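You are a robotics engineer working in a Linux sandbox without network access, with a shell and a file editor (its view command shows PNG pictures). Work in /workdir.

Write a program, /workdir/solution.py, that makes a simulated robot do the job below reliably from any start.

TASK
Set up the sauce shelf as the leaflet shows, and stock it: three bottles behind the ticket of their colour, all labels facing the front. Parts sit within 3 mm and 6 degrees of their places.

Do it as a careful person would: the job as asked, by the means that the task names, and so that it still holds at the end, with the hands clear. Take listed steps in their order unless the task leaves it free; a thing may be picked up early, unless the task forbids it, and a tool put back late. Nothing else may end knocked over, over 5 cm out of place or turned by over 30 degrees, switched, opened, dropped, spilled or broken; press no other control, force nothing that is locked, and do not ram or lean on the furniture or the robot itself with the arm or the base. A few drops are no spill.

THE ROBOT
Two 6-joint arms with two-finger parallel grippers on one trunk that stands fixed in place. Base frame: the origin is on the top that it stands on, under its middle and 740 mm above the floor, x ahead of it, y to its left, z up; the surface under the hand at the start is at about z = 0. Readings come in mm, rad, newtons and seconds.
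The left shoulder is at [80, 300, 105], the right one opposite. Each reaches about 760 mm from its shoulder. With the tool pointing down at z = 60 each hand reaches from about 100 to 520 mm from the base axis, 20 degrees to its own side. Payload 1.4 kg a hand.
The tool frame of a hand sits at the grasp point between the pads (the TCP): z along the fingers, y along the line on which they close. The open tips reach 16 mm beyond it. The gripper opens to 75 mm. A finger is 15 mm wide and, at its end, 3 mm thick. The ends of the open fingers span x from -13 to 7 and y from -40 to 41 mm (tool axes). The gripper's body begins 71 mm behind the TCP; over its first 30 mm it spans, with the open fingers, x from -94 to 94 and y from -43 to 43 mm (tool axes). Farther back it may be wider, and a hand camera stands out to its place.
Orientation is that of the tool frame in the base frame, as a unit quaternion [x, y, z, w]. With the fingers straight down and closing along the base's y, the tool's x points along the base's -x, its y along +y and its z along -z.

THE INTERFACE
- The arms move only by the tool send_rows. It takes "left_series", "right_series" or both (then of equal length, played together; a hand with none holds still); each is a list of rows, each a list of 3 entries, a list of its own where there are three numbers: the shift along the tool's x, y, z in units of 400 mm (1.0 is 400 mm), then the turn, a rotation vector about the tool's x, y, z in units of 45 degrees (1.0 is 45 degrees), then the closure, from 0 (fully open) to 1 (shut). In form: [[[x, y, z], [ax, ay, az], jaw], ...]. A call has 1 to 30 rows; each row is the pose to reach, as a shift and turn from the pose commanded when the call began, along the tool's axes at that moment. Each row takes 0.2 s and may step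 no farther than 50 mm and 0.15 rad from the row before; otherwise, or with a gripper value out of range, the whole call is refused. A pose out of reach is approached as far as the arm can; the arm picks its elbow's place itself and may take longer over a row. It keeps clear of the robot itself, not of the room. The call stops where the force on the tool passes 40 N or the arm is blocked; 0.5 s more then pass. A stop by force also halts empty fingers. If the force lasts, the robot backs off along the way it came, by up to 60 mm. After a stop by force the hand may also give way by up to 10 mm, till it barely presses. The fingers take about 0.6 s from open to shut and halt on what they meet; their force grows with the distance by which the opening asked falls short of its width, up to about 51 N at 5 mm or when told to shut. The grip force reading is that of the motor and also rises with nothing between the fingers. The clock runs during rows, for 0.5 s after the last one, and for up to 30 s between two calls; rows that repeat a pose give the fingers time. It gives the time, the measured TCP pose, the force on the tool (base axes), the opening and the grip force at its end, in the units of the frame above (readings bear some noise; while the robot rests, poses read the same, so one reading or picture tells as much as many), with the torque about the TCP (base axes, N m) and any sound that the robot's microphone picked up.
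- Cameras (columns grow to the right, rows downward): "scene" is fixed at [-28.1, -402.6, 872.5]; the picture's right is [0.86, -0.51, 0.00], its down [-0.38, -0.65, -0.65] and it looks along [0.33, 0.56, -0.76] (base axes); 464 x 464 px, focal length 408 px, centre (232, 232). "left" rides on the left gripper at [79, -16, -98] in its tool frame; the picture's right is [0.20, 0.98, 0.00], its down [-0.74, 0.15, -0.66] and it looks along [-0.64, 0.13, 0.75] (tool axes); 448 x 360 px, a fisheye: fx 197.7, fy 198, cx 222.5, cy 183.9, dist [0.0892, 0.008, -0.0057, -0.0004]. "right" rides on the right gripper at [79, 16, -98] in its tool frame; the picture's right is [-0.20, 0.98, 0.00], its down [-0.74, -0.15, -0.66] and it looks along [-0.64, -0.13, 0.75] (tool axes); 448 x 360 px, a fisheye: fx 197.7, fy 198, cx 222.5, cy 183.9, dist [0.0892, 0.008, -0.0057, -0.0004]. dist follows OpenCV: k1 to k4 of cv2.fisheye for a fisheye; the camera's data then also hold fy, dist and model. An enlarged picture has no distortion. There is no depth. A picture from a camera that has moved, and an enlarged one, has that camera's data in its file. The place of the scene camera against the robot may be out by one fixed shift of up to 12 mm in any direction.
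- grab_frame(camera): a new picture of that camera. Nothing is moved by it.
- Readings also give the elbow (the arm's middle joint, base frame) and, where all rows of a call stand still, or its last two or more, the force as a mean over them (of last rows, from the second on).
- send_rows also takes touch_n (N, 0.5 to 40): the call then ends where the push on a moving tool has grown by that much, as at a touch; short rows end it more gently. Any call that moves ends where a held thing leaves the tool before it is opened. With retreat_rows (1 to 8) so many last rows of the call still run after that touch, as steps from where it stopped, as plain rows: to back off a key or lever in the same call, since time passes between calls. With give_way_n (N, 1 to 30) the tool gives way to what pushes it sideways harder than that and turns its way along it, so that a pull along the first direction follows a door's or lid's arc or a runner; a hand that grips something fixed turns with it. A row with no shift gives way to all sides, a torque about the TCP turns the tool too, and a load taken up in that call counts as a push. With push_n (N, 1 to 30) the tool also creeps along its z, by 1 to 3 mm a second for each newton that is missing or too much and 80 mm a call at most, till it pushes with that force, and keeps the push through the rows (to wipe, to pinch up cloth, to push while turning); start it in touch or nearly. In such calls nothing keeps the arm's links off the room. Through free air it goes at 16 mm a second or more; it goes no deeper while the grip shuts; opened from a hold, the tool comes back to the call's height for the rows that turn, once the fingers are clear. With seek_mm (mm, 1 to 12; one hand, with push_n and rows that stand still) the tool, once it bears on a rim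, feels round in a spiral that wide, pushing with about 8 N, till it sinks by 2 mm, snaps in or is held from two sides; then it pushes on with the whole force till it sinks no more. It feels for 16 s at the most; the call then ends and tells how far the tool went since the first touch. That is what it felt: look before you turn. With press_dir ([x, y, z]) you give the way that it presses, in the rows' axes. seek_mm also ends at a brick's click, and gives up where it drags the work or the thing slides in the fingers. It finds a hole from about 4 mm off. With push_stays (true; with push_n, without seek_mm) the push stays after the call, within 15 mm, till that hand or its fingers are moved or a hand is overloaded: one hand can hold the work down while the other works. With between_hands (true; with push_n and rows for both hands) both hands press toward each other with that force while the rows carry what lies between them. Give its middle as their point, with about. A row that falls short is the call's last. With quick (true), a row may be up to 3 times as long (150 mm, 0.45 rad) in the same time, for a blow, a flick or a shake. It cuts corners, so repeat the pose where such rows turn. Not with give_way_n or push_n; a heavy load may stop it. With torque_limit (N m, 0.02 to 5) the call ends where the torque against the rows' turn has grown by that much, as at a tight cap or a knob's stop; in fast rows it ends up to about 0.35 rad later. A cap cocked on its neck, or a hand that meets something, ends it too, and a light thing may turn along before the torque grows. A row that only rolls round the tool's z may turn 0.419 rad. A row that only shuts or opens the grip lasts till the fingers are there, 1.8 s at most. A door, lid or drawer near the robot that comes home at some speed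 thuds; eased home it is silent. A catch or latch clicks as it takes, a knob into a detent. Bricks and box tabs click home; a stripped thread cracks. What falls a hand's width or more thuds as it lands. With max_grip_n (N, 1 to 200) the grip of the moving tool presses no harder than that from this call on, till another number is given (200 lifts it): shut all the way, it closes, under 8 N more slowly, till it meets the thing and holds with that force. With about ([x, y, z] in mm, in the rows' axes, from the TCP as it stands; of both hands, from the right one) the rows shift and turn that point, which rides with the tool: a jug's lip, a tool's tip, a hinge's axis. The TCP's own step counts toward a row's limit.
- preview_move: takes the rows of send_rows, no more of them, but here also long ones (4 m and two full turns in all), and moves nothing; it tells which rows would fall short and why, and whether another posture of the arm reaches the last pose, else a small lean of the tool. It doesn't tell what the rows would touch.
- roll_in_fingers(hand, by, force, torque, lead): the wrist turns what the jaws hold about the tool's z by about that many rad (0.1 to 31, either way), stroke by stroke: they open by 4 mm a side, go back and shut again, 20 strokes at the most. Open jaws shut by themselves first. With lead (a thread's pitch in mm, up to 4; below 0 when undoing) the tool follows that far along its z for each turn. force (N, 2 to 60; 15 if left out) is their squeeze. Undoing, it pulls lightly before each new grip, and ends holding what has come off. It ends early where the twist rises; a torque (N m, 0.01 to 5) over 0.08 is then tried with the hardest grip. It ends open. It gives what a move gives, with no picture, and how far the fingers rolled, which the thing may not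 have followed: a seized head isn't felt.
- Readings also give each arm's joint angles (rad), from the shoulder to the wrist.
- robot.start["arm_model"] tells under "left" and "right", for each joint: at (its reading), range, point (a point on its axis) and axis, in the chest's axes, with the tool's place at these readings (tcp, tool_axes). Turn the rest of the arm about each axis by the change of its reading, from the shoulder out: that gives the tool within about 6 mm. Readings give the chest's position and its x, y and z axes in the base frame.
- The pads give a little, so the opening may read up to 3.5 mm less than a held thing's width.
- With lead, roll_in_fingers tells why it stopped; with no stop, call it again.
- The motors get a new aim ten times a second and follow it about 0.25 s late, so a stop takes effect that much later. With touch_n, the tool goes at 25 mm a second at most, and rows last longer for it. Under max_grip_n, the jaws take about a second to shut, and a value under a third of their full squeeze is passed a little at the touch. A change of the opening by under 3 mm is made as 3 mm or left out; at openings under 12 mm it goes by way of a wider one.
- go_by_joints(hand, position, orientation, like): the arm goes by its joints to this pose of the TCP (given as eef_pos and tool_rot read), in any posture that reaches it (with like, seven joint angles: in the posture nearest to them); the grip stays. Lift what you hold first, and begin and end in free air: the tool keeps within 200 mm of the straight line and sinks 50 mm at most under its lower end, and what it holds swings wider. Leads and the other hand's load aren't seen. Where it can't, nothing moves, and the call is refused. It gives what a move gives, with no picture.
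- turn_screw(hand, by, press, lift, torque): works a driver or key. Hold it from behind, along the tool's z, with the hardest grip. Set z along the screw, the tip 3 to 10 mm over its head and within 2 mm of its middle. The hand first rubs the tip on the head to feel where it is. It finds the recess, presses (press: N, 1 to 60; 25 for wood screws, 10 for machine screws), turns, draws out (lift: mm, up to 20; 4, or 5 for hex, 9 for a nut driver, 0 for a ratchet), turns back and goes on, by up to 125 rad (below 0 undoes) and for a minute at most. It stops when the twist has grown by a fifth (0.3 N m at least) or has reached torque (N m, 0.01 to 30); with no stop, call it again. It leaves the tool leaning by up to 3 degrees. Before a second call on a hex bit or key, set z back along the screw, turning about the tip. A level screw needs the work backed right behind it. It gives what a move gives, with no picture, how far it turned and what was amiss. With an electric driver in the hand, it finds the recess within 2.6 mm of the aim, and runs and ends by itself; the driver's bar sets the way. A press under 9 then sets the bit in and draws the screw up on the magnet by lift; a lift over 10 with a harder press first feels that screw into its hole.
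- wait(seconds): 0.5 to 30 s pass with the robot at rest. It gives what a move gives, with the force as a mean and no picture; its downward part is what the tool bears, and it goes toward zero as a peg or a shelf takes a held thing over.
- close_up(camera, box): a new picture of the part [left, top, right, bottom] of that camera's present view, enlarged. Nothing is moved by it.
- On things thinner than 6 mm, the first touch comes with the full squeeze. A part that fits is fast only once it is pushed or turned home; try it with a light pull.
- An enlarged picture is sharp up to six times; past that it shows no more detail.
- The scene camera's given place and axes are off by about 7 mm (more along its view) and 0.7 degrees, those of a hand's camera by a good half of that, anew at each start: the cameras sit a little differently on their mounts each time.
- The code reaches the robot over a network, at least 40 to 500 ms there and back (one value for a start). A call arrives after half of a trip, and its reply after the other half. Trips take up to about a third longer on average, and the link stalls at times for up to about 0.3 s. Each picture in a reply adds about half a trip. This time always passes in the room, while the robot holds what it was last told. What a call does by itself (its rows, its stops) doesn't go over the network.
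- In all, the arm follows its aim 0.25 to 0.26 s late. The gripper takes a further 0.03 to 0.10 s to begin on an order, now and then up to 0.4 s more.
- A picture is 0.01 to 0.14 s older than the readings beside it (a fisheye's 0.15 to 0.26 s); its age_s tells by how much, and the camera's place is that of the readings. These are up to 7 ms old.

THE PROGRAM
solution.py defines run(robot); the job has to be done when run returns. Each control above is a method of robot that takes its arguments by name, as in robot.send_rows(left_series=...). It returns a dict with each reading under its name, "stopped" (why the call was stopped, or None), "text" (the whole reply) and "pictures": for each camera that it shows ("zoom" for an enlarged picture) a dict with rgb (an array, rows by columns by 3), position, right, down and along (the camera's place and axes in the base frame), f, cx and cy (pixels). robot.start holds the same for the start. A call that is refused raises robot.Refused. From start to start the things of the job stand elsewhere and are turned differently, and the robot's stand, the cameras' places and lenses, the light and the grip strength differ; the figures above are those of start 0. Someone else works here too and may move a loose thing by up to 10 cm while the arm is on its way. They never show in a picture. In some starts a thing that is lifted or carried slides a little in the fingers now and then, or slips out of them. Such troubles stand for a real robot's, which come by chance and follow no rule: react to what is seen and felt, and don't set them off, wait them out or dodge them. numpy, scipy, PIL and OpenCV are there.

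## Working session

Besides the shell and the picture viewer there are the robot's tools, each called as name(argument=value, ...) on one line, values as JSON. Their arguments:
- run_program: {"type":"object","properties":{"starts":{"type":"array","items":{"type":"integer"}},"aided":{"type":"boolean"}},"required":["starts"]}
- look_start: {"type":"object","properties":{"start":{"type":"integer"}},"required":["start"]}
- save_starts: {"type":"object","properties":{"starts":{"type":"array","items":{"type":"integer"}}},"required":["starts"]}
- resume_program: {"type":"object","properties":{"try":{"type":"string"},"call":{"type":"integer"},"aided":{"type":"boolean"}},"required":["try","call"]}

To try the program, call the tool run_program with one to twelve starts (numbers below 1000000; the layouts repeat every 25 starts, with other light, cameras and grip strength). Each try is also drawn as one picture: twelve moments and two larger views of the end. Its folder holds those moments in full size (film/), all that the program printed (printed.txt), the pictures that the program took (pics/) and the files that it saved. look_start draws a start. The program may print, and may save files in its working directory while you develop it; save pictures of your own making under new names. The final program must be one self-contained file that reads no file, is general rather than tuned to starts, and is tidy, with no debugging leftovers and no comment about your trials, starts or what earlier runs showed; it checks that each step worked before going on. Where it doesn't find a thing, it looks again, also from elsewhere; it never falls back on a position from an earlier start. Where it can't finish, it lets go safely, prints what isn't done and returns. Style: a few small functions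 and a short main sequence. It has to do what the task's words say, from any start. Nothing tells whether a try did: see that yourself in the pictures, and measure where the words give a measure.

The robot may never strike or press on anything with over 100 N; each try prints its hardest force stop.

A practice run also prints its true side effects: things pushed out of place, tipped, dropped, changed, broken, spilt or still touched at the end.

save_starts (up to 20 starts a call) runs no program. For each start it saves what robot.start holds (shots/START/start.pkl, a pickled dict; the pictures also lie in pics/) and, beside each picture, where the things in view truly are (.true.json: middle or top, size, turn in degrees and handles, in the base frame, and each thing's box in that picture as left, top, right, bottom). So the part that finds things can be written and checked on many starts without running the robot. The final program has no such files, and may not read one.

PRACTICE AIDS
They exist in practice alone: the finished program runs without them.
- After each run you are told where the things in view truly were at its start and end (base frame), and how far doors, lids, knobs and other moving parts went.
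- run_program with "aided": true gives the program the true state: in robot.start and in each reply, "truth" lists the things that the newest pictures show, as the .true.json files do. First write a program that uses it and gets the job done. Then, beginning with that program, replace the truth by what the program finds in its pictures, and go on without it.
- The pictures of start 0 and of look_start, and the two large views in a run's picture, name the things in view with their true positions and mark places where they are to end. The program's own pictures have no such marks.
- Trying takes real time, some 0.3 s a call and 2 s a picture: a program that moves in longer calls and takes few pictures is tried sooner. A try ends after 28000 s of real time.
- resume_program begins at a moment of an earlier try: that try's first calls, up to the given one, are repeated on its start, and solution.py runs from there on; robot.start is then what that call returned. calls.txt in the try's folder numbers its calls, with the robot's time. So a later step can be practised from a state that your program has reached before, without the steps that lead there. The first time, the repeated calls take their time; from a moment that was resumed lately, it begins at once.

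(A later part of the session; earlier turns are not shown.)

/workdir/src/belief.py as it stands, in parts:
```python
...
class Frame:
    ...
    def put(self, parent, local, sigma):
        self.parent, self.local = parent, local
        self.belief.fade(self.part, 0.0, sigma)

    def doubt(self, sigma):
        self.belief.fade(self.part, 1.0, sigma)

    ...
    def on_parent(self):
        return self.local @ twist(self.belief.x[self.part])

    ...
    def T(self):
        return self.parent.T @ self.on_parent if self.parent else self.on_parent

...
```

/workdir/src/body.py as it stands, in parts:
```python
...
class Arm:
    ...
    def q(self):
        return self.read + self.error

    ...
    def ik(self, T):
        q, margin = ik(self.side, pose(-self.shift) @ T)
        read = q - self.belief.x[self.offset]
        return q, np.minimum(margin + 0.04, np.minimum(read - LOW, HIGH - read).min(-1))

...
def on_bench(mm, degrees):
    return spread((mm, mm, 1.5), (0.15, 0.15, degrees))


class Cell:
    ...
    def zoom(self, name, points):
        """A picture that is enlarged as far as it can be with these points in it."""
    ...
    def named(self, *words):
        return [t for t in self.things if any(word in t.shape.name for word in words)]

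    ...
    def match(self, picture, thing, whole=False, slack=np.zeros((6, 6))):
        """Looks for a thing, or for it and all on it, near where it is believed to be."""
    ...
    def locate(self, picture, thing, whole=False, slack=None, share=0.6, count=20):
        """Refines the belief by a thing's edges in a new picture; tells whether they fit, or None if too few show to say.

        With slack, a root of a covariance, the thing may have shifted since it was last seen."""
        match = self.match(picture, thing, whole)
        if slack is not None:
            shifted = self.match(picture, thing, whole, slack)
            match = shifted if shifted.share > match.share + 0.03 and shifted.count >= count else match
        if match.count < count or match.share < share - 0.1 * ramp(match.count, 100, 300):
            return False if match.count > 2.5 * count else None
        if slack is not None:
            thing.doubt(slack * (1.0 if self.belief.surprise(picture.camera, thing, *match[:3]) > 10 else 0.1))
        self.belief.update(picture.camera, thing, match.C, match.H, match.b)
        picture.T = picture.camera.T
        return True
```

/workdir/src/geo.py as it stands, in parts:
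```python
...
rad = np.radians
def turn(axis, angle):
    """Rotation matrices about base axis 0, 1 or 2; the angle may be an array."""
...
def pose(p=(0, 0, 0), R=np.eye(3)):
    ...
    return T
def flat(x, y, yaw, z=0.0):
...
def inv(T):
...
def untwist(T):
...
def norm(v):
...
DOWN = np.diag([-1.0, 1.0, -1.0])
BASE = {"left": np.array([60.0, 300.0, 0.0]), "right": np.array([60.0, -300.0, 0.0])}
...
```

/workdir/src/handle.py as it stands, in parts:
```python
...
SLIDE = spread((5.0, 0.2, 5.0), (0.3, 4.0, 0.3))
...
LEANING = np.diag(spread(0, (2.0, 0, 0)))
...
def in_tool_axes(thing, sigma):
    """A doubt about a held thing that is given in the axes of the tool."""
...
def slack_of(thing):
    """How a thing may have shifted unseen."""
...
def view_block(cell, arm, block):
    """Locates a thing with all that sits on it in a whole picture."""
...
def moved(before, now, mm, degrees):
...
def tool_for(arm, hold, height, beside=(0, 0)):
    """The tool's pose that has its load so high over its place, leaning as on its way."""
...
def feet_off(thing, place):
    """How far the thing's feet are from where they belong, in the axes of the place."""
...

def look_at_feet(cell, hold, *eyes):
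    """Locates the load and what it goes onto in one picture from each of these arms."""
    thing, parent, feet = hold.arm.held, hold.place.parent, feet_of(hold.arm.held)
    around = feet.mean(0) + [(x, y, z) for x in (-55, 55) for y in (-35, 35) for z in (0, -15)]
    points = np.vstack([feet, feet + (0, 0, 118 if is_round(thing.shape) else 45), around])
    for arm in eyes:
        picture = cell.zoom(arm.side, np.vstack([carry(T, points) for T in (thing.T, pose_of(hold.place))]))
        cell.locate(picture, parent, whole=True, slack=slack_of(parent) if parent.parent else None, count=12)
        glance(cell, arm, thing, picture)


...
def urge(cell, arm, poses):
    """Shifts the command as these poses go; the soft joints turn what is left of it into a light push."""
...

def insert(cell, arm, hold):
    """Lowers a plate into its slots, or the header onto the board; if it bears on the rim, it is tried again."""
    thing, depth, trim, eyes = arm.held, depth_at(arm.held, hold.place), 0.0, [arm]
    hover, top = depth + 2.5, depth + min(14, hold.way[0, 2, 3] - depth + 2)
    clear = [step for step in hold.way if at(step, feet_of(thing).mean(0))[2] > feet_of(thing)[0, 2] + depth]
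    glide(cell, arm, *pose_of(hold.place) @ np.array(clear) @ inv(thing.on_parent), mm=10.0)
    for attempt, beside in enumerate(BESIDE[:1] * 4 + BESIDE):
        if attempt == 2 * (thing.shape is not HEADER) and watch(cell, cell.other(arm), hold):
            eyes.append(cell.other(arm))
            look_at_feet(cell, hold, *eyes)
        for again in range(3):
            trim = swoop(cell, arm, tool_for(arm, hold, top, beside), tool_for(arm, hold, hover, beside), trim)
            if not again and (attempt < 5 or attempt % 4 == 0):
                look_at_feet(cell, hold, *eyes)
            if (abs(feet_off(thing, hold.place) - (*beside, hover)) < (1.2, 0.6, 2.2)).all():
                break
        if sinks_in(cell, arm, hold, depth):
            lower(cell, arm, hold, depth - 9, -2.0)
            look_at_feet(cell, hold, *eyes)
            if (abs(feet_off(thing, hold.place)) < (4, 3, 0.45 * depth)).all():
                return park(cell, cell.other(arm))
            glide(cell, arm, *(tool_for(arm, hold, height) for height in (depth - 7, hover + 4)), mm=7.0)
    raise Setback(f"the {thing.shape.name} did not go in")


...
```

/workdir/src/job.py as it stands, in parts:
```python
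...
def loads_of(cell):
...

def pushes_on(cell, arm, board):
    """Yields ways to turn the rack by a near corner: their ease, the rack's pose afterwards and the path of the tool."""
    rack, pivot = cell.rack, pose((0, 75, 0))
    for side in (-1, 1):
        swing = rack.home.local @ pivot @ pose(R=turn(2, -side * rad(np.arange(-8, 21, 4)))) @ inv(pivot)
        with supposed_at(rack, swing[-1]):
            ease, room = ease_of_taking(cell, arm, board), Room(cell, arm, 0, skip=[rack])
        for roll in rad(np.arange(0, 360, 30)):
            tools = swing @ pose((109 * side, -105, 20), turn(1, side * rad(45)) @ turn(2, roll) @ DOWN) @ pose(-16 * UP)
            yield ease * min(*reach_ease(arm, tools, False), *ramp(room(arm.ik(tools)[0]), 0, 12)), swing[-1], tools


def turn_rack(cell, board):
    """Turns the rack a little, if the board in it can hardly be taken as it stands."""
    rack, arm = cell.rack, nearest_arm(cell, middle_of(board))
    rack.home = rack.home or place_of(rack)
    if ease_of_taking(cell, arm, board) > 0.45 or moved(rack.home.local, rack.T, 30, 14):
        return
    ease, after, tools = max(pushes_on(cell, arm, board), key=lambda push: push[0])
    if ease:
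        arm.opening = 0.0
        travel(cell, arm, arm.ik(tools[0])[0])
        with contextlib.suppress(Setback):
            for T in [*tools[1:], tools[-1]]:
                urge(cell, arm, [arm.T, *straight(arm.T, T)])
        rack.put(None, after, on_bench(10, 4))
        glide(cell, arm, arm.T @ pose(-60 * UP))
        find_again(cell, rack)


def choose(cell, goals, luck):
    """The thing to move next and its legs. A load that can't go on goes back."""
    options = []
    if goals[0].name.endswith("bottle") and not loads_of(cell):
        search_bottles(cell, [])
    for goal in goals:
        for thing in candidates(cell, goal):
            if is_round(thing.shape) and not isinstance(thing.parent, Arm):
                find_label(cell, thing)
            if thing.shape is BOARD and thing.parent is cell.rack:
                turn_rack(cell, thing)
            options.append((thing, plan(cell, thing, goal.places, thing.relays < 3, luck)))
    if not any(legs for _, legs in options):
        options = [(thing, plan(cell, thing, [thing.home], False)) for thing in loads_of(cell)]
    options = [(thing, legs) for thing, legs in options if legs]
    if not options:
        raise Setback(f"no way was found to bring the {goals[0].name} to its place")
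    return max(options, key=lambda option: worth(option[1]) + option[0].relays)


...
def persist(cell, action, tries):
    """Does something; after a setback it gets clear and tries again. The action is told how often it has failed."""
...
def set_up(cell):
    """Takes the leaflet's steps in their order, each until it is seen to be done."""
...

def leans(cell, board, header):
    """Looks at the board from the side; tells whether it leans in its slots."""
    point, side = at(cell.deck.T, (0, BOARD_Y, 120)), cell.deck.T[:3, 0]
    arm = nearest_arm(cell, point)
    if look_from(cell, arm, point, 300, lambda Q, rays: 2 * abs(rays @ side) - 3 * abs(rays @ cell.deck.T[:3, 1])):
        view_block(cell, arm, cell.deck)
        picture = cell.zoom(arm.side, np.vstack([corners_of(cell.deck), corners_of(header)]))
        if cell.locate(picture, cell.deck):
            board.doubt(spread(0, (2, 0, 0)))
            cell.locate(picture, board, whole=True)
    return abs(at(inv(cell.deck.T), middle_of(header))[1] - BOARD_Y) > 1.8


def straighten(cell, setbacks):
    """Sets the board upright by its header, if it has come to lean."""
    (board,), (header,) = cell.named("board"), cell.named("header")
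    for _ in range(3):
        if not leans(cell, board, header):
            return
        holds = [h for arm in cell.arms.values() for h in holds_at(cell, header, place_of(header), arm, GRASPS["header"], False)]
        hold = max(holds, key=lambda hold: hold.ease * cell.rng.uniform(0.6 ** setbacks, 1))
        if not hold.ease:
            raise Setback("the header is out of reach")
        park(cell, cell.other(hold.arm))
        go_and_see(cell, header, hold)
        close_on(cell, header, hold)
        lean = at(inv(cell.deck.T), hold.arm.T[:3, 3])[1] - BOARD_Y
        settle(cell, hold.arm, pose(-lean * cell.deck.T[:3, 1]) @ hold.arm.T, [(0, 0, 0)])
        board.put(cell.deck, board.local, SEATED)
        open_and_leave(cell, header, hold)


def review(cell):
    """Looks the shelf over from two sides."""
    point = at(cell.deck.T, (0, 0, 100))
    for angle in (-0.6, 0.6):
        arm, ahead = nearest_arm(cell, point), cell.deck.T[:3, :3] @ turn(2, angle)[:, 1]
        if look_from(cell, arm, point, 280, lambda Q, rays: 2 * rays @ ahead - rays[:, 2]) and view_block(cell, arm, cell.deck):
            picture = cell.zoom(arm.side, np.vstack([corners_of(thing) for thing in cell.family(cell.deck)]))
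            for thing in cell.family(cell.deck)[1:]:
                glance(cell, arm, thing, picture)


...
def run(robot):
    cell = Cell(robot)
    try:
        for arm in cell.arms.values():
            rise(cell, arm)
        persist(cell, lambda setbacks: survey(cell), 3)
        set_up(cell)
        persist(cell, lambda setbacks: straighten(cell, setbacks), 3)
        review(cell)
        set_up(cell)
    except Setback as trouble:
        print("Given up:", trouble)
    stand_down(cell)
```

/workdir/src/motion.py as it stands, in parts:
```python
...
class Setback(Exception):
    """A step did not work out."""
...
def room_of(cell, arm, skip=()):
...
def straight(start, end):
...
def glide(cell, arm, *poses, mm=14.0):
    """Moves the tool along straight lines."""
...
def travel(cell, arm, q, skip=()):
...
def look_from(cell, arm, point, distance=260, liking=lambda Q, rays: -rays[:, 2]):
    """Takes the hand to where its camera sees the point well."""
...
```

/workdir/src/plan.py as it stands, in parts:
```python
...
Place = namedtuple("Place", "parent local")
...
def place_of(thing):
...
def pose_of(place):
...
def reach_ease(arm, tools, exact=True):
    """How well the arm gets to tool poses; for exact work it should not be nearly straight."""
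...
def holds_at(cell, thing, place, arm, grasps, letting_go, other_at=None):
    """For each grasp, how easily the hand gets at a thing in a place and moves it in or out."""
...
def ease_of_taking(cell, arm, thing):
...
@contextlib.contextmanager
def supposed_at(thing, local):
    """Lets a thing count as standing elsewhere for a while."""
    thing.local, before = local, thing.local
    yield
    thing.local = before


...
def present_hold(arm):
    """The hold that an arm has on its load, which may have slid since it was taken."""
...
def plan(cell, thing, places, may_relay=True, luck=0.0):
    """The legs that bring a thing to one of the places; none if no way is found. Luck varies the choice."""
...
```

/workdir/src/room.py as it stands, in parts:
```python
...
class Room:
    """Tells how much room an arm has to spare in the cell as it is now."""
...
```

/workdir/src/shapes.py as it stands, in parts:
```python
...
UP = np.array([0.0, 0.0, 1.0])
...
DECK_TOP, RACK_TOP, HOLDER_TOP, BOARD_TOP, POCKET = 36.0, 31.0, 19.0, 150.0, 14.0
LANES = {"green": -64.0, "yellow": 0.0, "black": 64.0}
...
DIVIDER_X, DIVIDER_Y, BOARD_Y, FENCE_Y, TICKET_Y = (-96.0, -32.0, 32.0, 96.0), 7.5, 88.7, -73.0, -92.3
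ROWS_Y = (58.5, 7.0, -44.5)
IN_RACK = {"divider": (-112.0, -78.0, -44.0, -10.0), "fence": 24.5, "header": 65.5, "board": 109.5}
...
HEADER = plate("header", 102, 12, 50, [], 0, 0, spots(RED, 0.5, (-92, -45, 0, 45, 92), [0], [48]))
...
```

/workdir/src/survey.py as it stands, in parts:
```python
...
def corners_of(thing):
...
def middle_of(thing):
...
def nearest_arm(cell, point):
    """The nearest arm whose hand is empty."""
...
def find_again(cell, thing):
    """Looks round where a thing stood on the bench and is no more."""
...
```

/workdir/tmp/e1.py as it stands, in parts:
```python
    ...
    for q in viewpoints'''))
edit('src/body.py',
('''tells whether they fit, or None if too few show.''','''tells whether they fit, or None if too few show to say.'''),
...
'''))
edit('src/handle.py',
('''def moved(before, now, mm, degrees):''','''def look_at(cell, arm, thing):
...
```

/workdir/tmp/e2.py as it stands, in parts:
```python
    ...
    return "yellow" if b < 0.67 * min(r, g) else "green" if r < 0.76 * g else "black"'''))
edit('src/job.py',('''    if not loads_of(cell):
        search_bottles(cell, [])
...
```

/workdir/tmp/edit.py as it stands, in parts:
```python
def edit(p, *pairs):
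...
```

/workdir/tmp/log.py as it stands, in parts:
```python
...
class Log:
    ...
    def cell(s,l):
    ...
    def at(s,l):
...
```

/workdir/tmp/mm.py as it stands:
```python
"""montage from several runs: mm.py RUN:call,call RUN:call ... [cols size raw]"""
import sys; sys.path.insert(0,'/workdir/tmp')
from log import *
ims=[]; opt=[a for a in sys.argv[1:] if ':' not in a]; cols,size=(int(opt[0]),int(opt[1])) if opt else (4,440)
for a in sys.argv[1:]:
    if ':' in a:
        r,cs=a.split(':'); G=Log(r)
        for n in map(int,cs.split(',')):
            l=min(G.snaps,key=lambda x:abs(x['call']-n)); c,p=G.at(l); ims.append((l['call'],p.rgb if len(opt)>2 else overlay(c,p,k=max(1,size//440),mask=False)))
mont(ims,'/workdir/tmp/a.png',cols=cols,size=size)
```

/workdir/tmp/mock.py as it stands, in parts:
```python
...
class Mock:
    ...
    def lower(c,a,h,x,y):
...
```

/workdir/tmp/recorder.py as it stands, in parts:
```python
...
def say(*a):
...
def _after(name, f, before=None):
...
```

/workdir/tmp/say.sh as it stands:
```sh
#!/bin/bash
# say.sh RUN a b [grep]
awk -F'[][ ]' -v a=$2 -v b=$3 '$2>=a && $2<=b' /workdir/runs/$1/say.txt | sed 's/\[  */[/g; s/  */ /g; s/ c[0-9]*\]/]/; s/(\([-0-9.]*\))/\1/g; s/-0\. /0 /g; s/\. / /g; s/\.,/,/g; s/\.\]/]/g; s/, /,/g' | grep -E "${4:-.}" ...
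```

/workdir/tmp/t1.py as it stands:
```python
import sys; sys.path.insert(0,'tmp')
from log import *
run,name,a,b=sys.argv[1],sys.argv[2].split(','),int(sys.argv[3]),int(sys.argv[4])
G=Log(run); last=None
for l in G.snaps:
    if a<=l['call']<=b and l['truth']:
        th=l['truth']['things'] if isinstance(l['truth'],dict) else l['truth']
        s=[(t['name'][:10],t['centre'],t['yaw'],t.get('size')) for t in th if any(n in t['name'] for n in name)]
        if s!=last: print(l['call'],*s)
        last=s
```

```bash
cd /workdir && cat > tmp/z6.py <<'EOF'
import sys; sys.path.insert(0,'/workdir/tmp')
from log import *
G=Log('026_start148'); m=[l for l in G.L if l['kind']=='mark' and l['call']==350][0]
c=G.cell(m); a=c.arms['left']; t=a.held
print(t and t.shape.name, untwist(t.on_parent@a.grasp.tool).round(2), (inv(c.deck.T)@t.T)[:3,3].round(1), a.gap)
P=Place(c.deck,flat(64,TICKET_Y,0,DECK_TOP)); h=present_hold(a)
print(h.grasp.tool[:3,3])
for place in (P,t.home):
    H=holds_at(c,t,place,a,[h.grasp],True); print(H[0].ease)
    room=Room(c,a,10,skip=[t]); print(room(a.ik((pose_of(place)@h.grasp.tool)[None])[0]))
print(room_of(c,a)(a.q[None]))
EOF
python tmp/z6.py; python tmp/log.py 026_start148 368 1 900 raw >/dev/null 2>&1; ls runs/026_start148/ runs/026_start148/film
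```

```text
black ticket [ -5.36   0.22 -10.2    0.01   0.04   0.  ] [ 61.7 -89.6 100.4] 2.1
[-1.12 -0.18 15.53]
0.0
[-3.59]
0.0
[-3.69]
[15.38]
runs/026_start148/:
calls.txt
film
film.png
log.pkl
pics
printed.txt
say.txt
solution.py

runs/026_start148/film:
00_0s.png
01_33s.png
02_74s.png
03_122s.png
04_166s.png
05_235s.png
06_362s.png
07_497s.png
08_647s.png
09_687s.png
10_693s.png
11_709s.png
```

```bash
cd /workdir && tmp/say.sh 026_start133 0 700 'SETBACK|LEANS|STRAIGHT|STOP|REVIEW (board|header)|SITS (board|header)|CHECK'; tmp/say.sh 026_start133 655 690 | grep -v "END\|REVIEW" | head -50; python tmp/t1.py 026_start133 back,header 200 700 | cut -c1-150
```

```text
[144 239s] CHECK divider [0.1 0.1 -0.5 0.1 0.1 0 ]
[169 275s] CHECK divider [0.4 0 -0.3 0.5 0.1 0.1]
[196 318s] SETBACK a pose is out of the left arm's reach
[225 364s] SITS board [0 0.4 1.1 -0.2 1.1 -0.2]
[228 368s] CHECK board [-0.3 0.5 0.2 0.1 -0.2 0 ]
[289 468s] SITS header [-0.1 -0.1 -0.1 0 0 -0.2]
[295 481s] CHECK header [0.1 -0.1 0.2 0.2 -0.1 -0.2]
[503 849s] STOP stopped in row 5 (left hand): the held thing left the tool; the commanded pose is now the measured one []
[504 849s] SETBACK the left arm stopped short (stopped in row 5 (left hand): the held thing left the tool; the commanded pose is now the measured one)
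[552 934s] CHECK yellow bottle [-1.6 0 0.2 0 0 -0.3]
[681 1174s] LEANS False [0 89.6 197 ]
[681 1174s] STRAIGHT [0 89.6 197 ]
[688 1190s] REVIEW board [0.1 88.8 35.9 -2.8 0 0.2]
[688 1190s] REVIEW header [-0.1 0.1 135.6 -0.2 -0.2 0.4]
[657 1137s] locate deck ok [(814,0.65),(811,0.68)] [1 -1.9 -1.4] [-0.3 0 -0.3]
[658 1137s] locate green bottle ok [(37,0.77),(37,0.77)] [1.8 0.8 1.7] [0.1 -0.3 0 ]
[662 1142s] settled [-2.6 -0.3 -2.2 -0.3 0.3 0.3]
[665 1148s] swoop [[0.5,0.9,2.8],[0.5,0.8,3.0]] [-1 -7 2 -2 2 1]
[666 1148s] locate deck ok [(649,0.67)] [0.2 -1.2 1 ] [0 -0.1 0 ]
[666 1148s] locate green bottle ok [(36,0.77),(36,0.97)] [-1.5 -0.8 0.1] [0 0.2 0.1]
[666 1148s] feet 1 [[-0.6,1.9,1.9],[-0.6,1.9,1.8]]
[667 1152s] swoop [[-1.2,0.2,4.4],[-1.2,0.2,4.3]] [-3 -5 2 -2 1 5]
[668 1152s] locate deck ok [(666,0.7)] [-0.1 -0.7 -0.2] [-0.1 0 0 ]
[668 1152s] locate green bottle ok [(36,0.97),(36,0.97)] [-0.3 -0.2 0 ] [-0.1 0.2 0.1]
[668 1152s] feet 1 [[-1.3,0.6,4.6],[-1.3,0.7,4.3]]
[669 1155s] swoop [[1.7,-0.3,4.5],[1.7,-0.3,4.7]] [-1 2 -3 1 5 2]
[670 1158s] swoop [[-1.8,0.3,4.4],[-1.8,0.2,4.1]] [-1 -1 1 -2 -1 7]
[671 1160s] swoop [[0.8,-0.2,2.8],[0.8,-0.1,3.2]] [-4 -3 -1 0 5 6]
[672 1162s] lower -4.0 [[1.2,1.2,0.0],[1.2,1.1,0.2]]
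[672 1162s] stood [[1.2,1.2,0.0],[1.2,1.1,0.2]]
[676 1166s] locate deck ok [(94,0.68)] [-1.7 -1.2 -0.7] [-0.2 0.1 0.4]
[677 1166s] locate green bottle ok [(60,0.95),(60,0.93)] [-0.4 0 0.2] [0.1 0 -0.1]
[677 1166s] SITS green bottle [1 1.3 0 0.1 0 -0.2]
[677 1166s] MARK
[680 1174s] locate deck ok [(690,0.58),(697,0.61)] [-1.1 2.5 0.2] [-0.1 0 0.3]
[681 1174s] locate deck NO [(18,0.83)] [0 0 -0] [0 0 0]
[681 1174s] LEANS False [0 89.6 197 ]
[681 1174s] STRAIGHT [0 89.6 197 ]
[681 1174s] MARK
[684 1183s] locate deck ok [(1042,0.57),(1041,0.56)] [-0.4 -0.5 -1.5] [-0.2 0.3 -0.3]
[685 1183s] locate divider ok [(80,0.81),(56,0.89)] [0 -0.3 1.7] [-1.3 -0.7 0.1]
[685 1183s] locate divider NO [(9,0.81),(9,0.81)] [0 0 0] [0 0 -0]
[685 1183s] locate divider NO [(0,0.0),(0,0.0)] [0 0 -0] [0 0 -0]
[685 1183s] locate divider NO [(0,0.0),(0,0.0)] [0 0 -0] [0 0 -0]
[685 1183s] locate fence ok [(128,0.84),(128,0.83)] [-0.5 -0.2 0.1] [0 -0.1 0 ]
[685 1183s] locate board ok [(32,0.74),(33,0.84)] [-0.2 -0.2 -0.3] [-2.3 -0.1 0.1]
[685 1183s] locate header ok [(87,0.91),(87,0.95)] [0.3 1.3 0.4] [-0.5 0.3 -0.1]
[685 1183s] locate yellow ticket ok [(84,0.71),(84,0.71)] [-0.5 -0.5 -0.5] [0 -0.2 -0.1]
[685 1183s] locate black ticket ok [(84,0.89),(84,0.92)] [1.3 0 -0.9] [-0.3 1.4 0.9]
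[685 1183s] locate green ticket ok [(71,0.99),(71,0.99)] [-0.3 -0.3 -0.5] [-0.1 -0.1 0.2]
[685 1183s] locate green bottle ok [(44,0.91),(44,0.91)] [1 4.5 0.2] [0.1 0 -0.4]
[685 1183s] locate green bottle ok [(62,0.7),(62,0.66)] [1.7 1.4 0.4] [0 0 -0.2]
[685 1183s] locate yellow bottle ok [(44,0.53),(44,0.72)] [-2.2 3.5 0.3] [0 0 0.4]
[685 1183s] locate yellow bottle ok [(57,0.67),(60,0.69)] [1 1.6 0.7] [0 0 0.1]
[685 1183s] locate yellow bottle ok [(41,0.97),(41,0.9)] [0.6 1.7 0.5] [0.1 0 -0.5]
[685 1183s] locate black bottle ok [(55,0.84),(55,0.89)] [2.2 3.1 0.1] [0.1 0 0.9]
[685 1183s] locate black bottle ok [(30,0.77),(30,0.77)] [-1.6 0.6 -0.2] [0 0 0.1]
[685 1183s] locate black bottle ok [(47,0.82),(47,0.82)] [0.3 -0.2 0.1] [0.1 0 0 ]
[685 1183s] locate green bottle ok [(46,0.78),(46,0.71)] [0.6 0.3 0.3] [0 0 -0.1]
[687 1190s] locate deck ok [(1036,0.61),(1037,0.6)] [-0.4 0 -0.8] [-0.1 0 0.2]
[688 1190s] locate divider NO [(0,0.0),(0,0.0)] [0 0 0] [0 0 -0]
[688 1190s] locate divider NO [(0,0.0),(0,0.0)] [0 0 -0] [0 0 0]
[688 1190s] locate divider NO [(9,0.81),(9,0.57)] [0 0 -0] [0 0 0]
[688 1190s] locate divider ok [(82,0.93),(82,0.99)] [-0.4 0.1 -0.4] [-0.2 0.1 -0.1]
202 ('back board', [316.0, 615.0, 94.0], -4.0, [194.0, 5.0, 174.0]) ('header sig', [314.0, 571.0, 30.0], -4.0, [204.0, 12.0, 50.0])
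211 ('back board', [450.0, 185.0, 127.0], -99.0, [194.0, 5.0, 174.0]) ('header sig', [314.0, 571.0, 30.0], -4.0, [204.0, 12.0, 50.0])
215 ('back board', [444.0, 185.0, 123.0], -100.0, [194.0, 5.0, 174.0]) ('header sig', [314.0, 571.0, 30.0], -4.0, [204.0, 12.0, 50.0])
220 ('back board', [446.0, 181.0, 99.0], -100.0, [194.0, 5.0, 174.0]) ('header sig', [314.0, 571.0, 30.0], -4.0, [204.0, 12.0, 50.0])
224 ('back board', [447.0, 181.0, 99.0], -100.0, [194.0, 5.0, 174.0]) ('header sig', [314.0, 571.0, 30.0], -4.0, [204.0, 12.0, 50.0])
239 ('back board', [447.0, 181.0, 99.0], -100.0, [194.0, 5.0, 174.0]) ('header sig', [229.0, 48.0, 244.0], -90.0, [204.0, 12.0, 50.0])
242 ('back board', [447.0, 181.0, 99.0], -100.0, [194.0, 5.0, 174.0]) ('header sig', [229.0, 47.0, 243.0], -90.0, [204.0, 12.0, 50.0])
253 ('back board', [447.0, 181.0, 99.0], -100.0, [194.0, 5.0, 174.0]) ('header sig', [428.0, 182.0, 264.0], -99.0, [204.0, 12.0, 50.0])
257 ('back board', [447.0, 181.0, 99.0], -100.0, [194.0, 5.0, 174.0]) ('header sig', [448.0, 178.0, 231.0], -100.0, [204.0, 12.0, 50.0])
261 ('back board', [447.0, 181.0, 99.0], -100.0, [194.0, 5.0, 174.0]) ('header sig', [448.0, 179.0, 211.0], -100.0, [204.0, 12.0, 50.0])
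267 ('back board', [447.0, 181.0, 99.0], -100.0, [194.0, 5.0, 174.0]) ('header sig', [447.0, 178.0, 212.0], -100.0, [204.0, 12.0, 50.0])
273 ('back board', [448.0, 181.0, 99.0], -100.0, [194.0, 5.0, 174.0]) ('header sig', [448.0, 181.0, 198.0], -100.0, [204.0, 12.0, 50.0])
277 ('back board', [447.0, 181.0, 99.0], -100.0, [194.0, 5.0, 174.0]) ('header sig', [446.0, 181.0, 212.0], -100.0, [204.0, 12.0, 50.0])
282 ('back board', [447.0, 181.0, 99.0], -100.0, [194.0, 5.0, 174.0]) ('header sig', [448.0, 180.0, 198.0], -100.0, [204.0, 12.0, 50.0])
288 ('back board', [447.0, 181.0, 99.0], -100.0, [194.0, 5.0, 174.0]) ('header sig', [447.0, 181.0, 197.0], -100.0, [204.0, 12.0, 50.0])
470 ('back board', [449.0, 181.0, 99.0], -100.0, [194.0, 5.0, 174.0]) ('header sig', [452.0, 180.0, 197.0], -100.0, [204.0, 12.0, 50.0])
```

```bash
cd /workdir && for s in 103 104 107 114 121 122 124 131 138; do echo == $s; tmp/say.sh 026_start$s 0 1000 'SETBACK|LEANS|STRAIGHT|STOP|RACK|SOUND' | cut -c1-100; done; tmp/say.sh 026_start103 0 800 'REVIEW black|SITS black'
```

```text
== 103
[187 404s] RACK [0 0 0 0 0 0]
[735 1735s] LEANS False [-0.4 88.9 197.1]
[735 1735s] STRAIGHT [-0.4 88.9 197.1]
== 104
[205 360s] RACK [0 0 0 0 0 0]
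[630 1140s] LEANS False [-0.2 88 196.9]
[630 1140s] STRAIGHT [-0.2 88 196.9]
== 107
[185 353s] RACK [0 0 0 0 0 0]
[682 1292s] LEANS False [-0.1 89.2 197.1]
[682 1292s] STRAIGHT [-0.1 89.2 197.1]
== 114
[190 366s] RACK [0 0 0 0 0 0]
[602 1135s] LEANS True [0.3 92.6 197 ]
[618 1157s] LEANS False [0.3 88.7 197.2]
[618 1157s] STRAIGHT [0.3 88.7 197.2]
== 121
[222 374s] RACK [0 0 0 0 0 0]
[660 1159s] LEANS True [0 92.6 196.9]
[680 1198s] LEANS False [0.1 90.1 196.5]
[680 1198s] STRAIGHT [0.1 90.1 196.5]
== 122
[232 424s] RACK [40.3 4.9 0 0 0 12.6]
[248 451s] SETBACK the board jams
[252 457s] RACK [46 6.1 0.2 0 0 11.7]
[265 480s] SETBACK the board jams
[269 486s] RACK [45.6 6.5 0.4 0 0 11.8]
[889 1665s] LEANS True [-0.4 86.7 196.9]
[908 1703s] LEANS False [0 88.5 197 ]
[908 1703s] STRAIGHT [0 88.5 197 ]
== 124
[241 413s] RACK [0 0 0 0 0 0]
[687 1241s] LEANS False [0.5 88.9 197.1]
[687 1241s] STRAIGHT [0.5 88.9 197.1]
== 131
[184 318s] RACK [0 0 0 0 0 0]
[773 1535s] LEANS False [-0.2 88 197 ]
[773 1535s] STRAIGHT [-0.2 88 197 ]
== 138
[175 282s] RACK [0 0 0 0 0 0]
[598 1021s] LEANS False [-0.1 89.2 197.1]
[598 1021s] STRAIGHT [-0.1 89.2 197.1]
[368 809s] SITS black ticket [0.1 -0.1 -0.5 0 -0.1 -0.4]
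[468 1078s] SITS black bottle [1 0.1 -0.5 0.1 0 -0.3]
[579 1359s] SITS black bottle [3.6 -0.1 0.1 0 0 -7.9]
[606 1418s] SITS black bottle [-1 0.1 -0.2 0 -0.1 -0.3]
[705 1676s] SITS black bottle [0.7 -2.9 -0.1 0 0 -0.3]
[732 1730s] SITS black bottle [-1 0.8 -0.4 0 0 0 ]
[742 1749s] REVIEW black ticket [63.8 -92.2 35.4 0.1 0 -0.5]
[742 1749s] REVIEW black bottle [63 -43.7 35.8 0 0 -0.8]
[742 1749s] REVIEW black bottle [65.4 59.5 35.6 0.1 0.1 -1.5]
[742 1749s] REVIEW black bottle [62.4 7.7 35.9 0 -0.1 0.1]
```

```bash
cd /workdir && tmp/say.sh 026_start122 215 300 'PLAN|SETBACK|HELD|RACK|rack' ; cat > tmp/z7.py <<'EOF'
import sys; sys.path.insert(0,'/workdir/tmp')
from log import *
import re
for run in sorted(glob.glob('/workdir/runs/'+sys.argv[1])):
    G=Log(run); say=open(run+'/say.txt').read().split('\n')
    def th(l): return l['truth']['things'] if isinstance(l['truth'],dict) else l['truth']
    D=[t for t in th(G.snaps[-1]) if 'deck' in t['name']][0]; D=flat(*D['centre'][:2],rad(D['yaw']))
    def pos(l,name,near):
        P=[at(inv(D),t['centre']) for t in th(l) if name in t['name']]
        P=[p for p in P if norm(p[:2]-near)<20]
        return (P[0][:2]-near).round().astype(int).tolist() if P else None
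    out=[]
    for i,s in enumerate(say):
        m=re.match(r'\[(\d+) .*SITS (green|yellow) bottle \[(.*)\]',s)
        if not m: continue
        n=int(m[1]); name={'green':'mild','yellow':'medium'}[m[2]]
        l=[l for l in G.snaps if l['call']==n][0]; c=G.cell(l)
        b=min([t for t in c.named(m[2]+' bottle')],key=lambda t:norm(t.T[:3,3]-c.arms[l['cam']].T[:3,3]))
        if b.parent is not c.deck: continue
        near=np.array([LANES[m[2]],min(ROWS_Y,key=lambda y:abs(y-b.on_parent[1,3]))])
        prev=[l for l in G.snaps if l['call']<n-2][-1]; cp=G.cell(prev); h=[a.held for a in cp.arms.values() if a.held]
        bel=(at(inv(cp.deck.T),middle_of(h[0])+17*UP)[:2]-near).round(1).tolist() if h else None
        out.append(f"{near[1]:.0f}: held bel{bel} tr{pos(prev,name,near)} sits bel{[float(x) for x in m[3].split()[:2]]} tr{pos(l,name,near)} end{pos(G.snaps[-1],name,near)}")
    print(run[-3:],*out,sep='\n  ')
EOF
python tmp/z7.py '026_start1[23][1348]' 2>&1 | sed 's/, /,/g' | head -50
```

```text
[232 424s] locate rack ok [(397,0.86)] [-1.2 0.4 3.5] [0.6 0.3 1.5]
[232 424s] RACK [40.3 4.9 0 0 0 12.6]
[232 424s] PLAN board [('l',0.55,([0,0,140]),60,5,([-2,35])),('l',0.89,([0,0,140]),60,5,([0,0])),('r',0.72,([58,0,120]),50,5,([0,0])),('r',0.73,([58,0,120]),50,5,([-14,74]))]
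[235 436s] locate rack ok [(132,0.71),(133,0.74)] [6.5 2.4 0.4] [0.6 0.1 -1.1]
[238 440s] HELD gap 4.5 [-1.2 0.3 -0.8 0 -0.1 0 ]
[247 451s] locate rack NO [(18,1.0)] [0 0 -0] [0 0 -0]
[248 451s] SETBACK the board jams
[252 457s] RACK [46 6.1 0.2 0 0 11.7]
[252 457s] PLAN board [('l',0.57,([0,0,140]),60,5,([-2,35])),('l',0.86,([0,0,140]),60,5,([0,0])),('r',0.7,([58,0,120]),60,5,([0,0])),('r',0.7,([58,0,120]),60,5,([-14,74]))]
[254 467s] locate rack ok [(132,0.71),(132,0.7)] [-1.5 2.4 0.8] [0.4 0.2 0.1]
[257 472s] HELD gap 4.5 [-0.8 0.5 -0.2 -0.1 -0.2 -0.1]
[264 480s] locate rack NO [(18,1.0)] [0 0 -0] [0 0 0]
[265 480s] SETBACK the board jams
[269 486s] RACK [45.6 6.5 0.4 0 0 11.8]
[269 486s] PLAN board [('l',0.54,([0,0,120]),50,5,([-4,35])),('l',0.87,([0,0,120]),50,5,([0,0])),('r',0.68,([58,0,140]),60,5,([0,0])),('r',0.68,([58,0,140]),60,5,([-14,74]))]
[271 494s] locate rack ok [(203,0.75),(201,0.76)] [-0.8 -0.2 -0.1] [-0.1 0 0.3]
[275 500s] HELD gap 4.5 [-1.1 0.4 0.8 -0.1 -0.1 0.2]
[288 524s] HELD gap 4.5 [-2.4 -0.3 -0.6 0.1 -0.4 -0.4]
[293 535s] PLAN board [('r',1.0,([59,-0,138]),60,5,([0,0])),('r',0.68,([59,-0,138]),60,5,([-14,74]))]
121
  58: held bel[0.5,-0.8] tr[2,1] sits bel[3.0,3.5] tr[4,1] end[4,1]
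  58: held bel[1.7,-0.9] tr[2,1] sits bel[0.9,1.7] tr[0,3] end[0,2]
  7: held bel[0.0,0.3] tr[1,1] sits bel[1.2,0.3] tr[2,1] end[2,5]
  7: held bel[0.4,-1.0] tr[0,2] sits bel[-0.1,-0.7] tr[-1,3] end[-1,3]
  -44: held bel[-1.1,-0.6] tr[-1,-1] sits bel[1.9,1.8] tr[1,3] end[1,3]
  -44: held bel[-0.8,-0.6] tr[0,6] sits bel[0.6,-1.5] tr[1,6] end[1,6]
124
  58: held bel[-0.5,-1.6] tr[-1,2] sits bel[-0.2,-1.2] tr[-1,2] end[-1,2]
  58: held bel[0.2,-0.8] tr[0,3] sits bel[0.9,0.4] tr[0,2] end[0,2]
  7: held bel[0.3,0.1] tr[0,1] sits bel[0.6,3.3] tr[2,4] end[2,4]
  7: held bel[-0.1,-0.3] tr[-1,2] sits bel[-1.6,1.0] tr[-1,3] end[-1,3]
  -44: held bel[-0.1,-0.6] tr[-1,-1] sits bel[-0.7,0.4] tr[-1,1] end[-1,1]
  -44: held bel[1.5,0.9] tr[2,-1] sits bel[0.3,0.6] tr[1,0] end[1,0]
131
  58: held bel[0.4,0.3] tr[-1,3] sits bel[1.3,-0.9] tr[0,4] end[0,4]
  58: held bel[-0.2,-0.9] tr[-1,3] sits bel[0.6,-1.3] tr[0,3] end[0,3]
  7: held bel[0.0,0.7] tr[-1,2] sits bel[0.0,0.9] tr[-1,2] end[-1,2]
  7: held bel[0.3,0.5] tr[-1,2] sits bel[-2.9,2.2] tr[-4,4] end[-4,4]
  -44: held bel[0.5,0.9] tr[-1,2] sits bel[-1.0,1.3] tr[-2,1] end[-2,1]
  -44: held bel[-0.1,-0.3] tr[-1,0] sits bel[-0.5,-0.0] tr[-1,0] end[-1,0]
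133
  58: held bel[2.4,0.2] tr[2,3] sits bel[-0.5,0.8] tr[1,4] end[1,4]
  58: held bel[0.5,-1.1] tr[3,2] sits bel[-0.5,1.7] tr[1,4] end[1,4]
  7: held bel[0.1,1.8] tr[-2,3] sits bel[0.9,-0.2] tr[-1,3] end[-2,6]
  7: held bel[-0.2,0.3] tr[1,2] sits bel[-0.1,2.1] tr[1,3] end[1,3]
  -44: held bel[-2.3,2.5] tr[-4,7] sits bel[-0.8,0.5] tr[1,5] end[1,5]
  -44: held bel[-1.0,0.1] tr[0,2] sits bel[1.0,1.3] tr[3,2] end[3,2]
138
  58: held bel[-1.7,-0.2] tr[-1,1] sits bel[1.3,2.9] tr[2,4] end[2,4]
  58: held bel[0.8,0.5] tr[1,1] sits bel[1.8,2.1] tr[3,2] end[3,2]
  7: held bel[1.3,-0.1] tr[2,1] sits bel[1.4,0.8] tr[4,1] end[4,4]
  7: held bel[-2.1,2.4] tr[2,3] sits bel[-2.3,0.6] tr[5,1] end[5,1]
  -44: held bel[0.2,1.0] tr[2,1] sits bel[0.2,0.4] tr[3,1] end[3,1]
  -44: held bel[0.6,0.4] tr[2,3] sits bel[0.0,4.0] tr[2,6] end[2,6]
```

```bash
cd /workdir && cat > tmp/z8.py <<'EOF'
import sys; sys.path.insert(0,'/workdir/tmp')
from log import *
for run in sorted(glob.glob('/workdir/runs/'+sys.argv[1])):
    G=Log(run)
    def th(t): return t['things'] if isinstance(t,dict) else t
    first=[(t['name'],np.array(t['centre'])) for t in th(G.start['truth'])]; out=[]
    for l in G.snaps:
        if not l['truth']: continue
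        for t in th(l['truth']):
            c=np.array(t['centre'])
            if ('bottle' in t['name'] and c[2]<61 and 'hot' not in t['name'] or 'deck' in t['name']) and not any(n==t['name'] and norm(c-p)<6 for n,p in first):
                first.append((t['name'],c)); out.append((l['call'],t['name'][:6],c[:2].tolist()))
    firstb=min([l['call'] for l in G.snaps if any(a['held'] is not None and 'bottle' in l['state']['things'][a['held']]['name'] for a in l['state']['arms'].values())]+[9999])
    print(run[-12:],firstb,out,flush=True)
EOF
python tmp/z8.py '02[56]_*'
```

```text
025_start105 446 [(452, 'medium', [193.0, -1.0]), (533, 'mild s', [254.0, 63.0]), (813, 'mild s', [286.0, -60.0]), (855, 'medium', [465.0, 22.0]), (887, 'medium', [164.0, -90.0])]
025_start106 714 [(739, 'medium', [164.0, 482.0]), (774, 'medium', [196.0, 482.0]), (811, 'medium', [196.0, 452.0]), (879, 'mild s', [374.0, 1.0]), (1032, 'mild s', [281.0, -62.0]), (1119, 'mild s', [431.0, 2.0]), (1240, 'medium', [404.0, -4.0])]
025_start108 529 [(552, 'mild s', [133.0, 512.0]), (587, 'mild s', [135.0, 482.0]), (620, 'mild s', [469.0, 423.0]), (699, 'medium', [133.0, 542.0]), (733, 'medium', [129.0, 547.0]), (1138, 'mild s', [346.0, -2.0])]
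025_start110 385 [(606, 'mild s', [343.0, -26.0])]
025_start111 391 []
025_start112 444 []
025_start113 385 [(640, 'mild s', [317.0, 5.0])]
025_start115 402 [(431, 'medium', [193.0, 63.0]), (474, 'mild s', [137.0, 31.0]), (616, 'medium', [317.0, -89.0]), (699, 'mild s', [348.0, -92.0])]
025_start118 372 []
025_start119 451 []
025_start120 385 [(562, 'medium', [345.0, 34.0])]
025_start123 393 [(751, 'medium', [255.0, 34.0])]
026_start103 424 [(484, 'mild s', [434.0, -56.0]), (622, 'mild s', [312.0, 3.0]), (664, 'medium', [342.0, -31.0])]
026_start104 380 [(603, 'mild s', [386.0, 40.0])]
026_start107 456 []
026_start114 364 [(571, 'medium', [402.0, 122.0])]
026_start117 9999 []
026_start121 407 []
026_start122 515 [(576, 'medium', [344.0, 121.0]), (617, 'mild s', [346.0, 97.0]), (734, 'medium', [316.0, 3.0]), (812, 'mild s', [432.0, 272.0])]
026_start124 436 []
026_start131 435 [(469, 'mild s', [312.0, -90.0]), (656, 'mild s', [403.0, 33.0]), (742, 'medium', [254.0, -60.0])]
026_start133 402 [(505, 'mild s', [305.0, -66.0]), (647, 'mild s', [376.0, -31.0])]
026_start138 363 []
026_start148 9999 []
```

```bash
cd /workdir && python tmp/mm.py 026_start133:680,681 026_start114:601,602 026_start138:598 026_start131:773 3 400 >/dev/null 2>&1
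```

```text
(no output)
```

View /workdir/tmp/a.png

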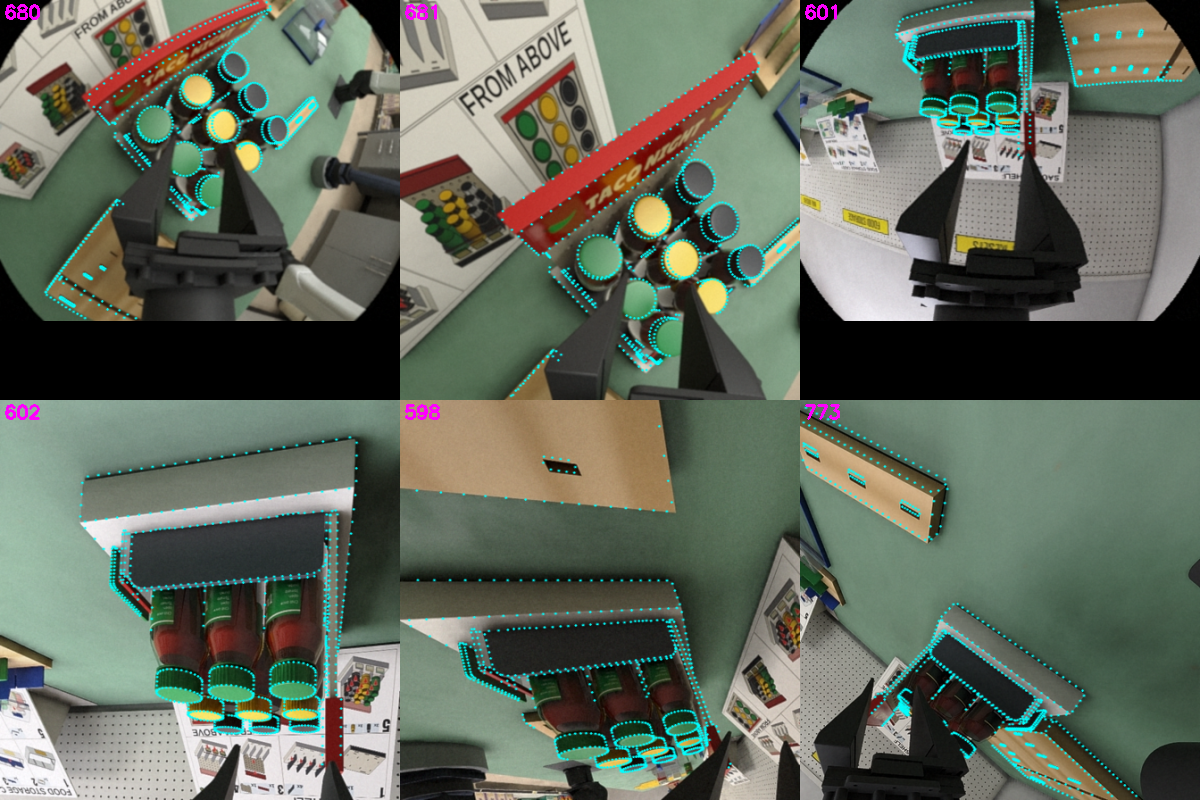

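```bash
cd /workdir && python - <<'EOF'
import sys; sys.path.insert(0,'tmp')
from edit import edit
edit('src/body.py',
('''            match = shifted if shifted.share > match.share + 0.03 and shifted.count >= count else match
''','''            if shifted.count >= count and shifted.share - match.share > max(0.03, 2.5 / shifted.count):
                match = shifted
'''))
edit('src/shapes.py',('ROWS_Y = (58.5, 7.0, -44.5)','ROWS_Y = (57.0, 6.0, -44.5)'))
edit('src/handle.py',
('''slack=slack_of(parent) if parent.parent else None, count=12)''','''slack=slack_of(parent) if parent.parent and arm.held else None, count=12)'''),
('''def insert(cell, arm, hold):''','''def bottoms_out(cell, arm, hold):
    """Tells whether the header bears on its place; if it has gone down beside the board, it gives to a light push."""
    lower(cell, arm, hold, -2.0, -12.0)
    below = tool_for(arm, hold, 0)[2, 3] - arm.T[2, 3]
    lower(cell, arm, hold, -12.0, -2.0)
    return below < 6.5


def insert(cell, arm, hold):'''),
('''            look_at_feet(cell, hold, *eyes)
            if (abs(feet_off(thing, hold.place)) < (4, 3, 0.45 * depth)).all():''','''            borne = thing.shape is not HEADER or bottoms_out(cell, arm, hold)
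            look_at_feet(cell, hold, *eyes)
            if borne and (abs(feet_off(thing, hold.place)) < (4, 3, 0.45 * depth)).all():'''))
edit('src/plan.py',
('''def supposed_at(thing, local):
    """Lets a thing count as standing elsewhere for a while."""
    thing.local, before = local, thing.local
''','''def supposed_at(thing, T):
    """Lets a thing on the bench count as standing elsewhere for a while."""
    thing.local, before = T @ inv(thing.T) @ thing.local, thing.local
'''))
s=open('src/job.py').read()
a=s.index('def pushes_on'); b=s.index('def choose(')
s=s[:a]+'''def pushes_on(cell, arm, board):
    """Yields pushes at the rack's corners that turn it: the ease of taking the board then, the rack's pose and the tool's path."""
    rack = cell.rack
    for x, y in itertools.product((-1, 1), repeat=2):
        pivot = pose((0, -185 * y, 0))
        swing = rack.T @ pivot @ pose(R=turn(2, x * y * rad(np.arange(-5, 11, 2.5)))) @ inv(pivot)
        with supposed_at(rack, swing[-1]):
            ease, room = ease_of_taking(cell, arm, board), Room(cell, arm, 0, skip=[rack])
        for lean, roll in itertools.product(rad([45, 30]), rad(np.arange(0, 360, 30))):
            tools = swing @ pose((109 * x, 105 * y, 20), turn(1, x * lean) @ turn(2, roll) @ DOWN) @ pose(-16 * UP)
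            if min(reach_ease(arm, tools, False)) == 1 and min(room(arm.ik(tools)[0])) > 6 and not moved(rack.home.local, swing[-1], 40, 25):
                yield ease, swing[-1], tools


def turn_rack(cell, board):
    """Turns the rack a little with the fingertips, if the board in it can hardly be taken as it stands."""
    rack, arm = cell.rack, nearest_arm(cell, middle_of(board))
    rack.home = rack.home or place_of(rack)
    for _ in range(3):
        now = ease_of_taking(cell, arm, board)
        ease, after, tools = max(pushes_on(cell, arm, board) if now < 0.62 else [], key=lambda push: push[0], default=(0, None, None))
        if ease < now + 0.08:
            return
        arm.opening = 0.0
        travel(cell, arm, arm.ik(tools[0])[0])
        with contextlib.suppress(Setback):
            for T in [*tools[1:], tools[-1]]:
                urge(cell, arm, [arm.T, *straight(arm.T, T)])
        rack.put(None, after, on_bench(10, 4))
        glide(cell, arm, tools[2])
        find_again(cell, rack)


'''+s[b:]
a=s.index('def leans('); b=s.index('def straighten(')
s=s[:a]+'''def leans(cell, board, header):
    """Looks at the board from the side, till both deck and header are seen; tells whether it leans in its slots."""
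    point, axes = at(cell.deck.T, (0, BOARD_Y, 135)), cell.deck.T[:3, :3]
    for arm in 2 * sorted(cell.arms.values(), key=lambda arm: norm(point - BASE[arm.side])):
        if look_from(cell, arm, point, 300, lambda Q, rays: abs(rays @ axes) @ (3, -3, 0)):
            view_block(cell, arm, cell.deck)
            picture = cell.zoom(arm.side, np.vstack([corners_of(cell.deck), corners_of(header)]))
            if cell.locate(picture, cell.deck, count=30):
                board.doubt(LEANING)
                if cell.locate(picture, board, whole=True) and cell.locate(picture, header):
                    break
    return abs(at(inv(cell.deck.T), middle_of(header))[1] - BOARD_Y) > 1.8


'''+s[b:]
open('src/job.py','w').write(s)
edit('src/job.py',
('''    if not options:
        raise Setback(f"no way was found''','''    if not options:
        for thing in loads_of(cell):  # Its slide may have been misjudged, so that is measured anew.
            thing.put(thing.parent, inv(thing.parent.grasp.tool), in_tool_axes(thing, SLIDE))
        raise Setback(f"no way was found'''),
('''        persist(cell, lambda setbacks: straighten(cell, setbacks), 3)
        review(cell)
        set_up(cell)
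''','''        review(cell)
        set_up(cell)
        persist(cell, lambda setbacks: straighten(cell, setbacks), 3)
'''))
EOF
cat >> tmp/recorder.py <<'EOF'
_after("bottoms_out", lambda r, cell, arm, hold: say("BORNE", r))
EOF
cd tmp; (N=3 timeout 500 python mock.py 22 & N=3 timeout 500 python mock.py 18 7; wait) 2>&1 | tail
```

```text
find_again [261. 584. -15.]
Setback: the header did not go in
Setback: the left arm stopped short (held back)
Setback: the header did not go in
Setback: the header did not go in
Setback: the header did not go in
Setback: the header did not go in
Setback: the header did not go in
22 D.99Ll10x0.99 D.99Ll10x0.99 D.99Ll10x0.99 D.99Ll10x0.99 B.39Ll50x0z120>Rl60x58z140.71 B.00Rl60x58z140.71 H.86Ll10x31>Rl80x-61.66 H.00Rl80x-62.66 H.00Rl80x-62.66 H.00Rl80x-62.66 H.00Rl80x-62.66 H.00Rl80x-62.66 H.00Rl80x-62.66 H.00Rl80x-62.66 FAILED the header did not go in calls 1255 rows 8266 pics 560 [38.36  0.13] 33s
7 D.99Ll20x0.99 D.99Ll10x0.99 D.99Ll10x0.99 D.99Ll10x0.99 B.19Ll-10x-85z95.53 H.98Ll20x0>Rl90x90.21 H.00Rl90x90.23 calls 157 rows 1137 pics 85 [40.    0.12] 20s
```

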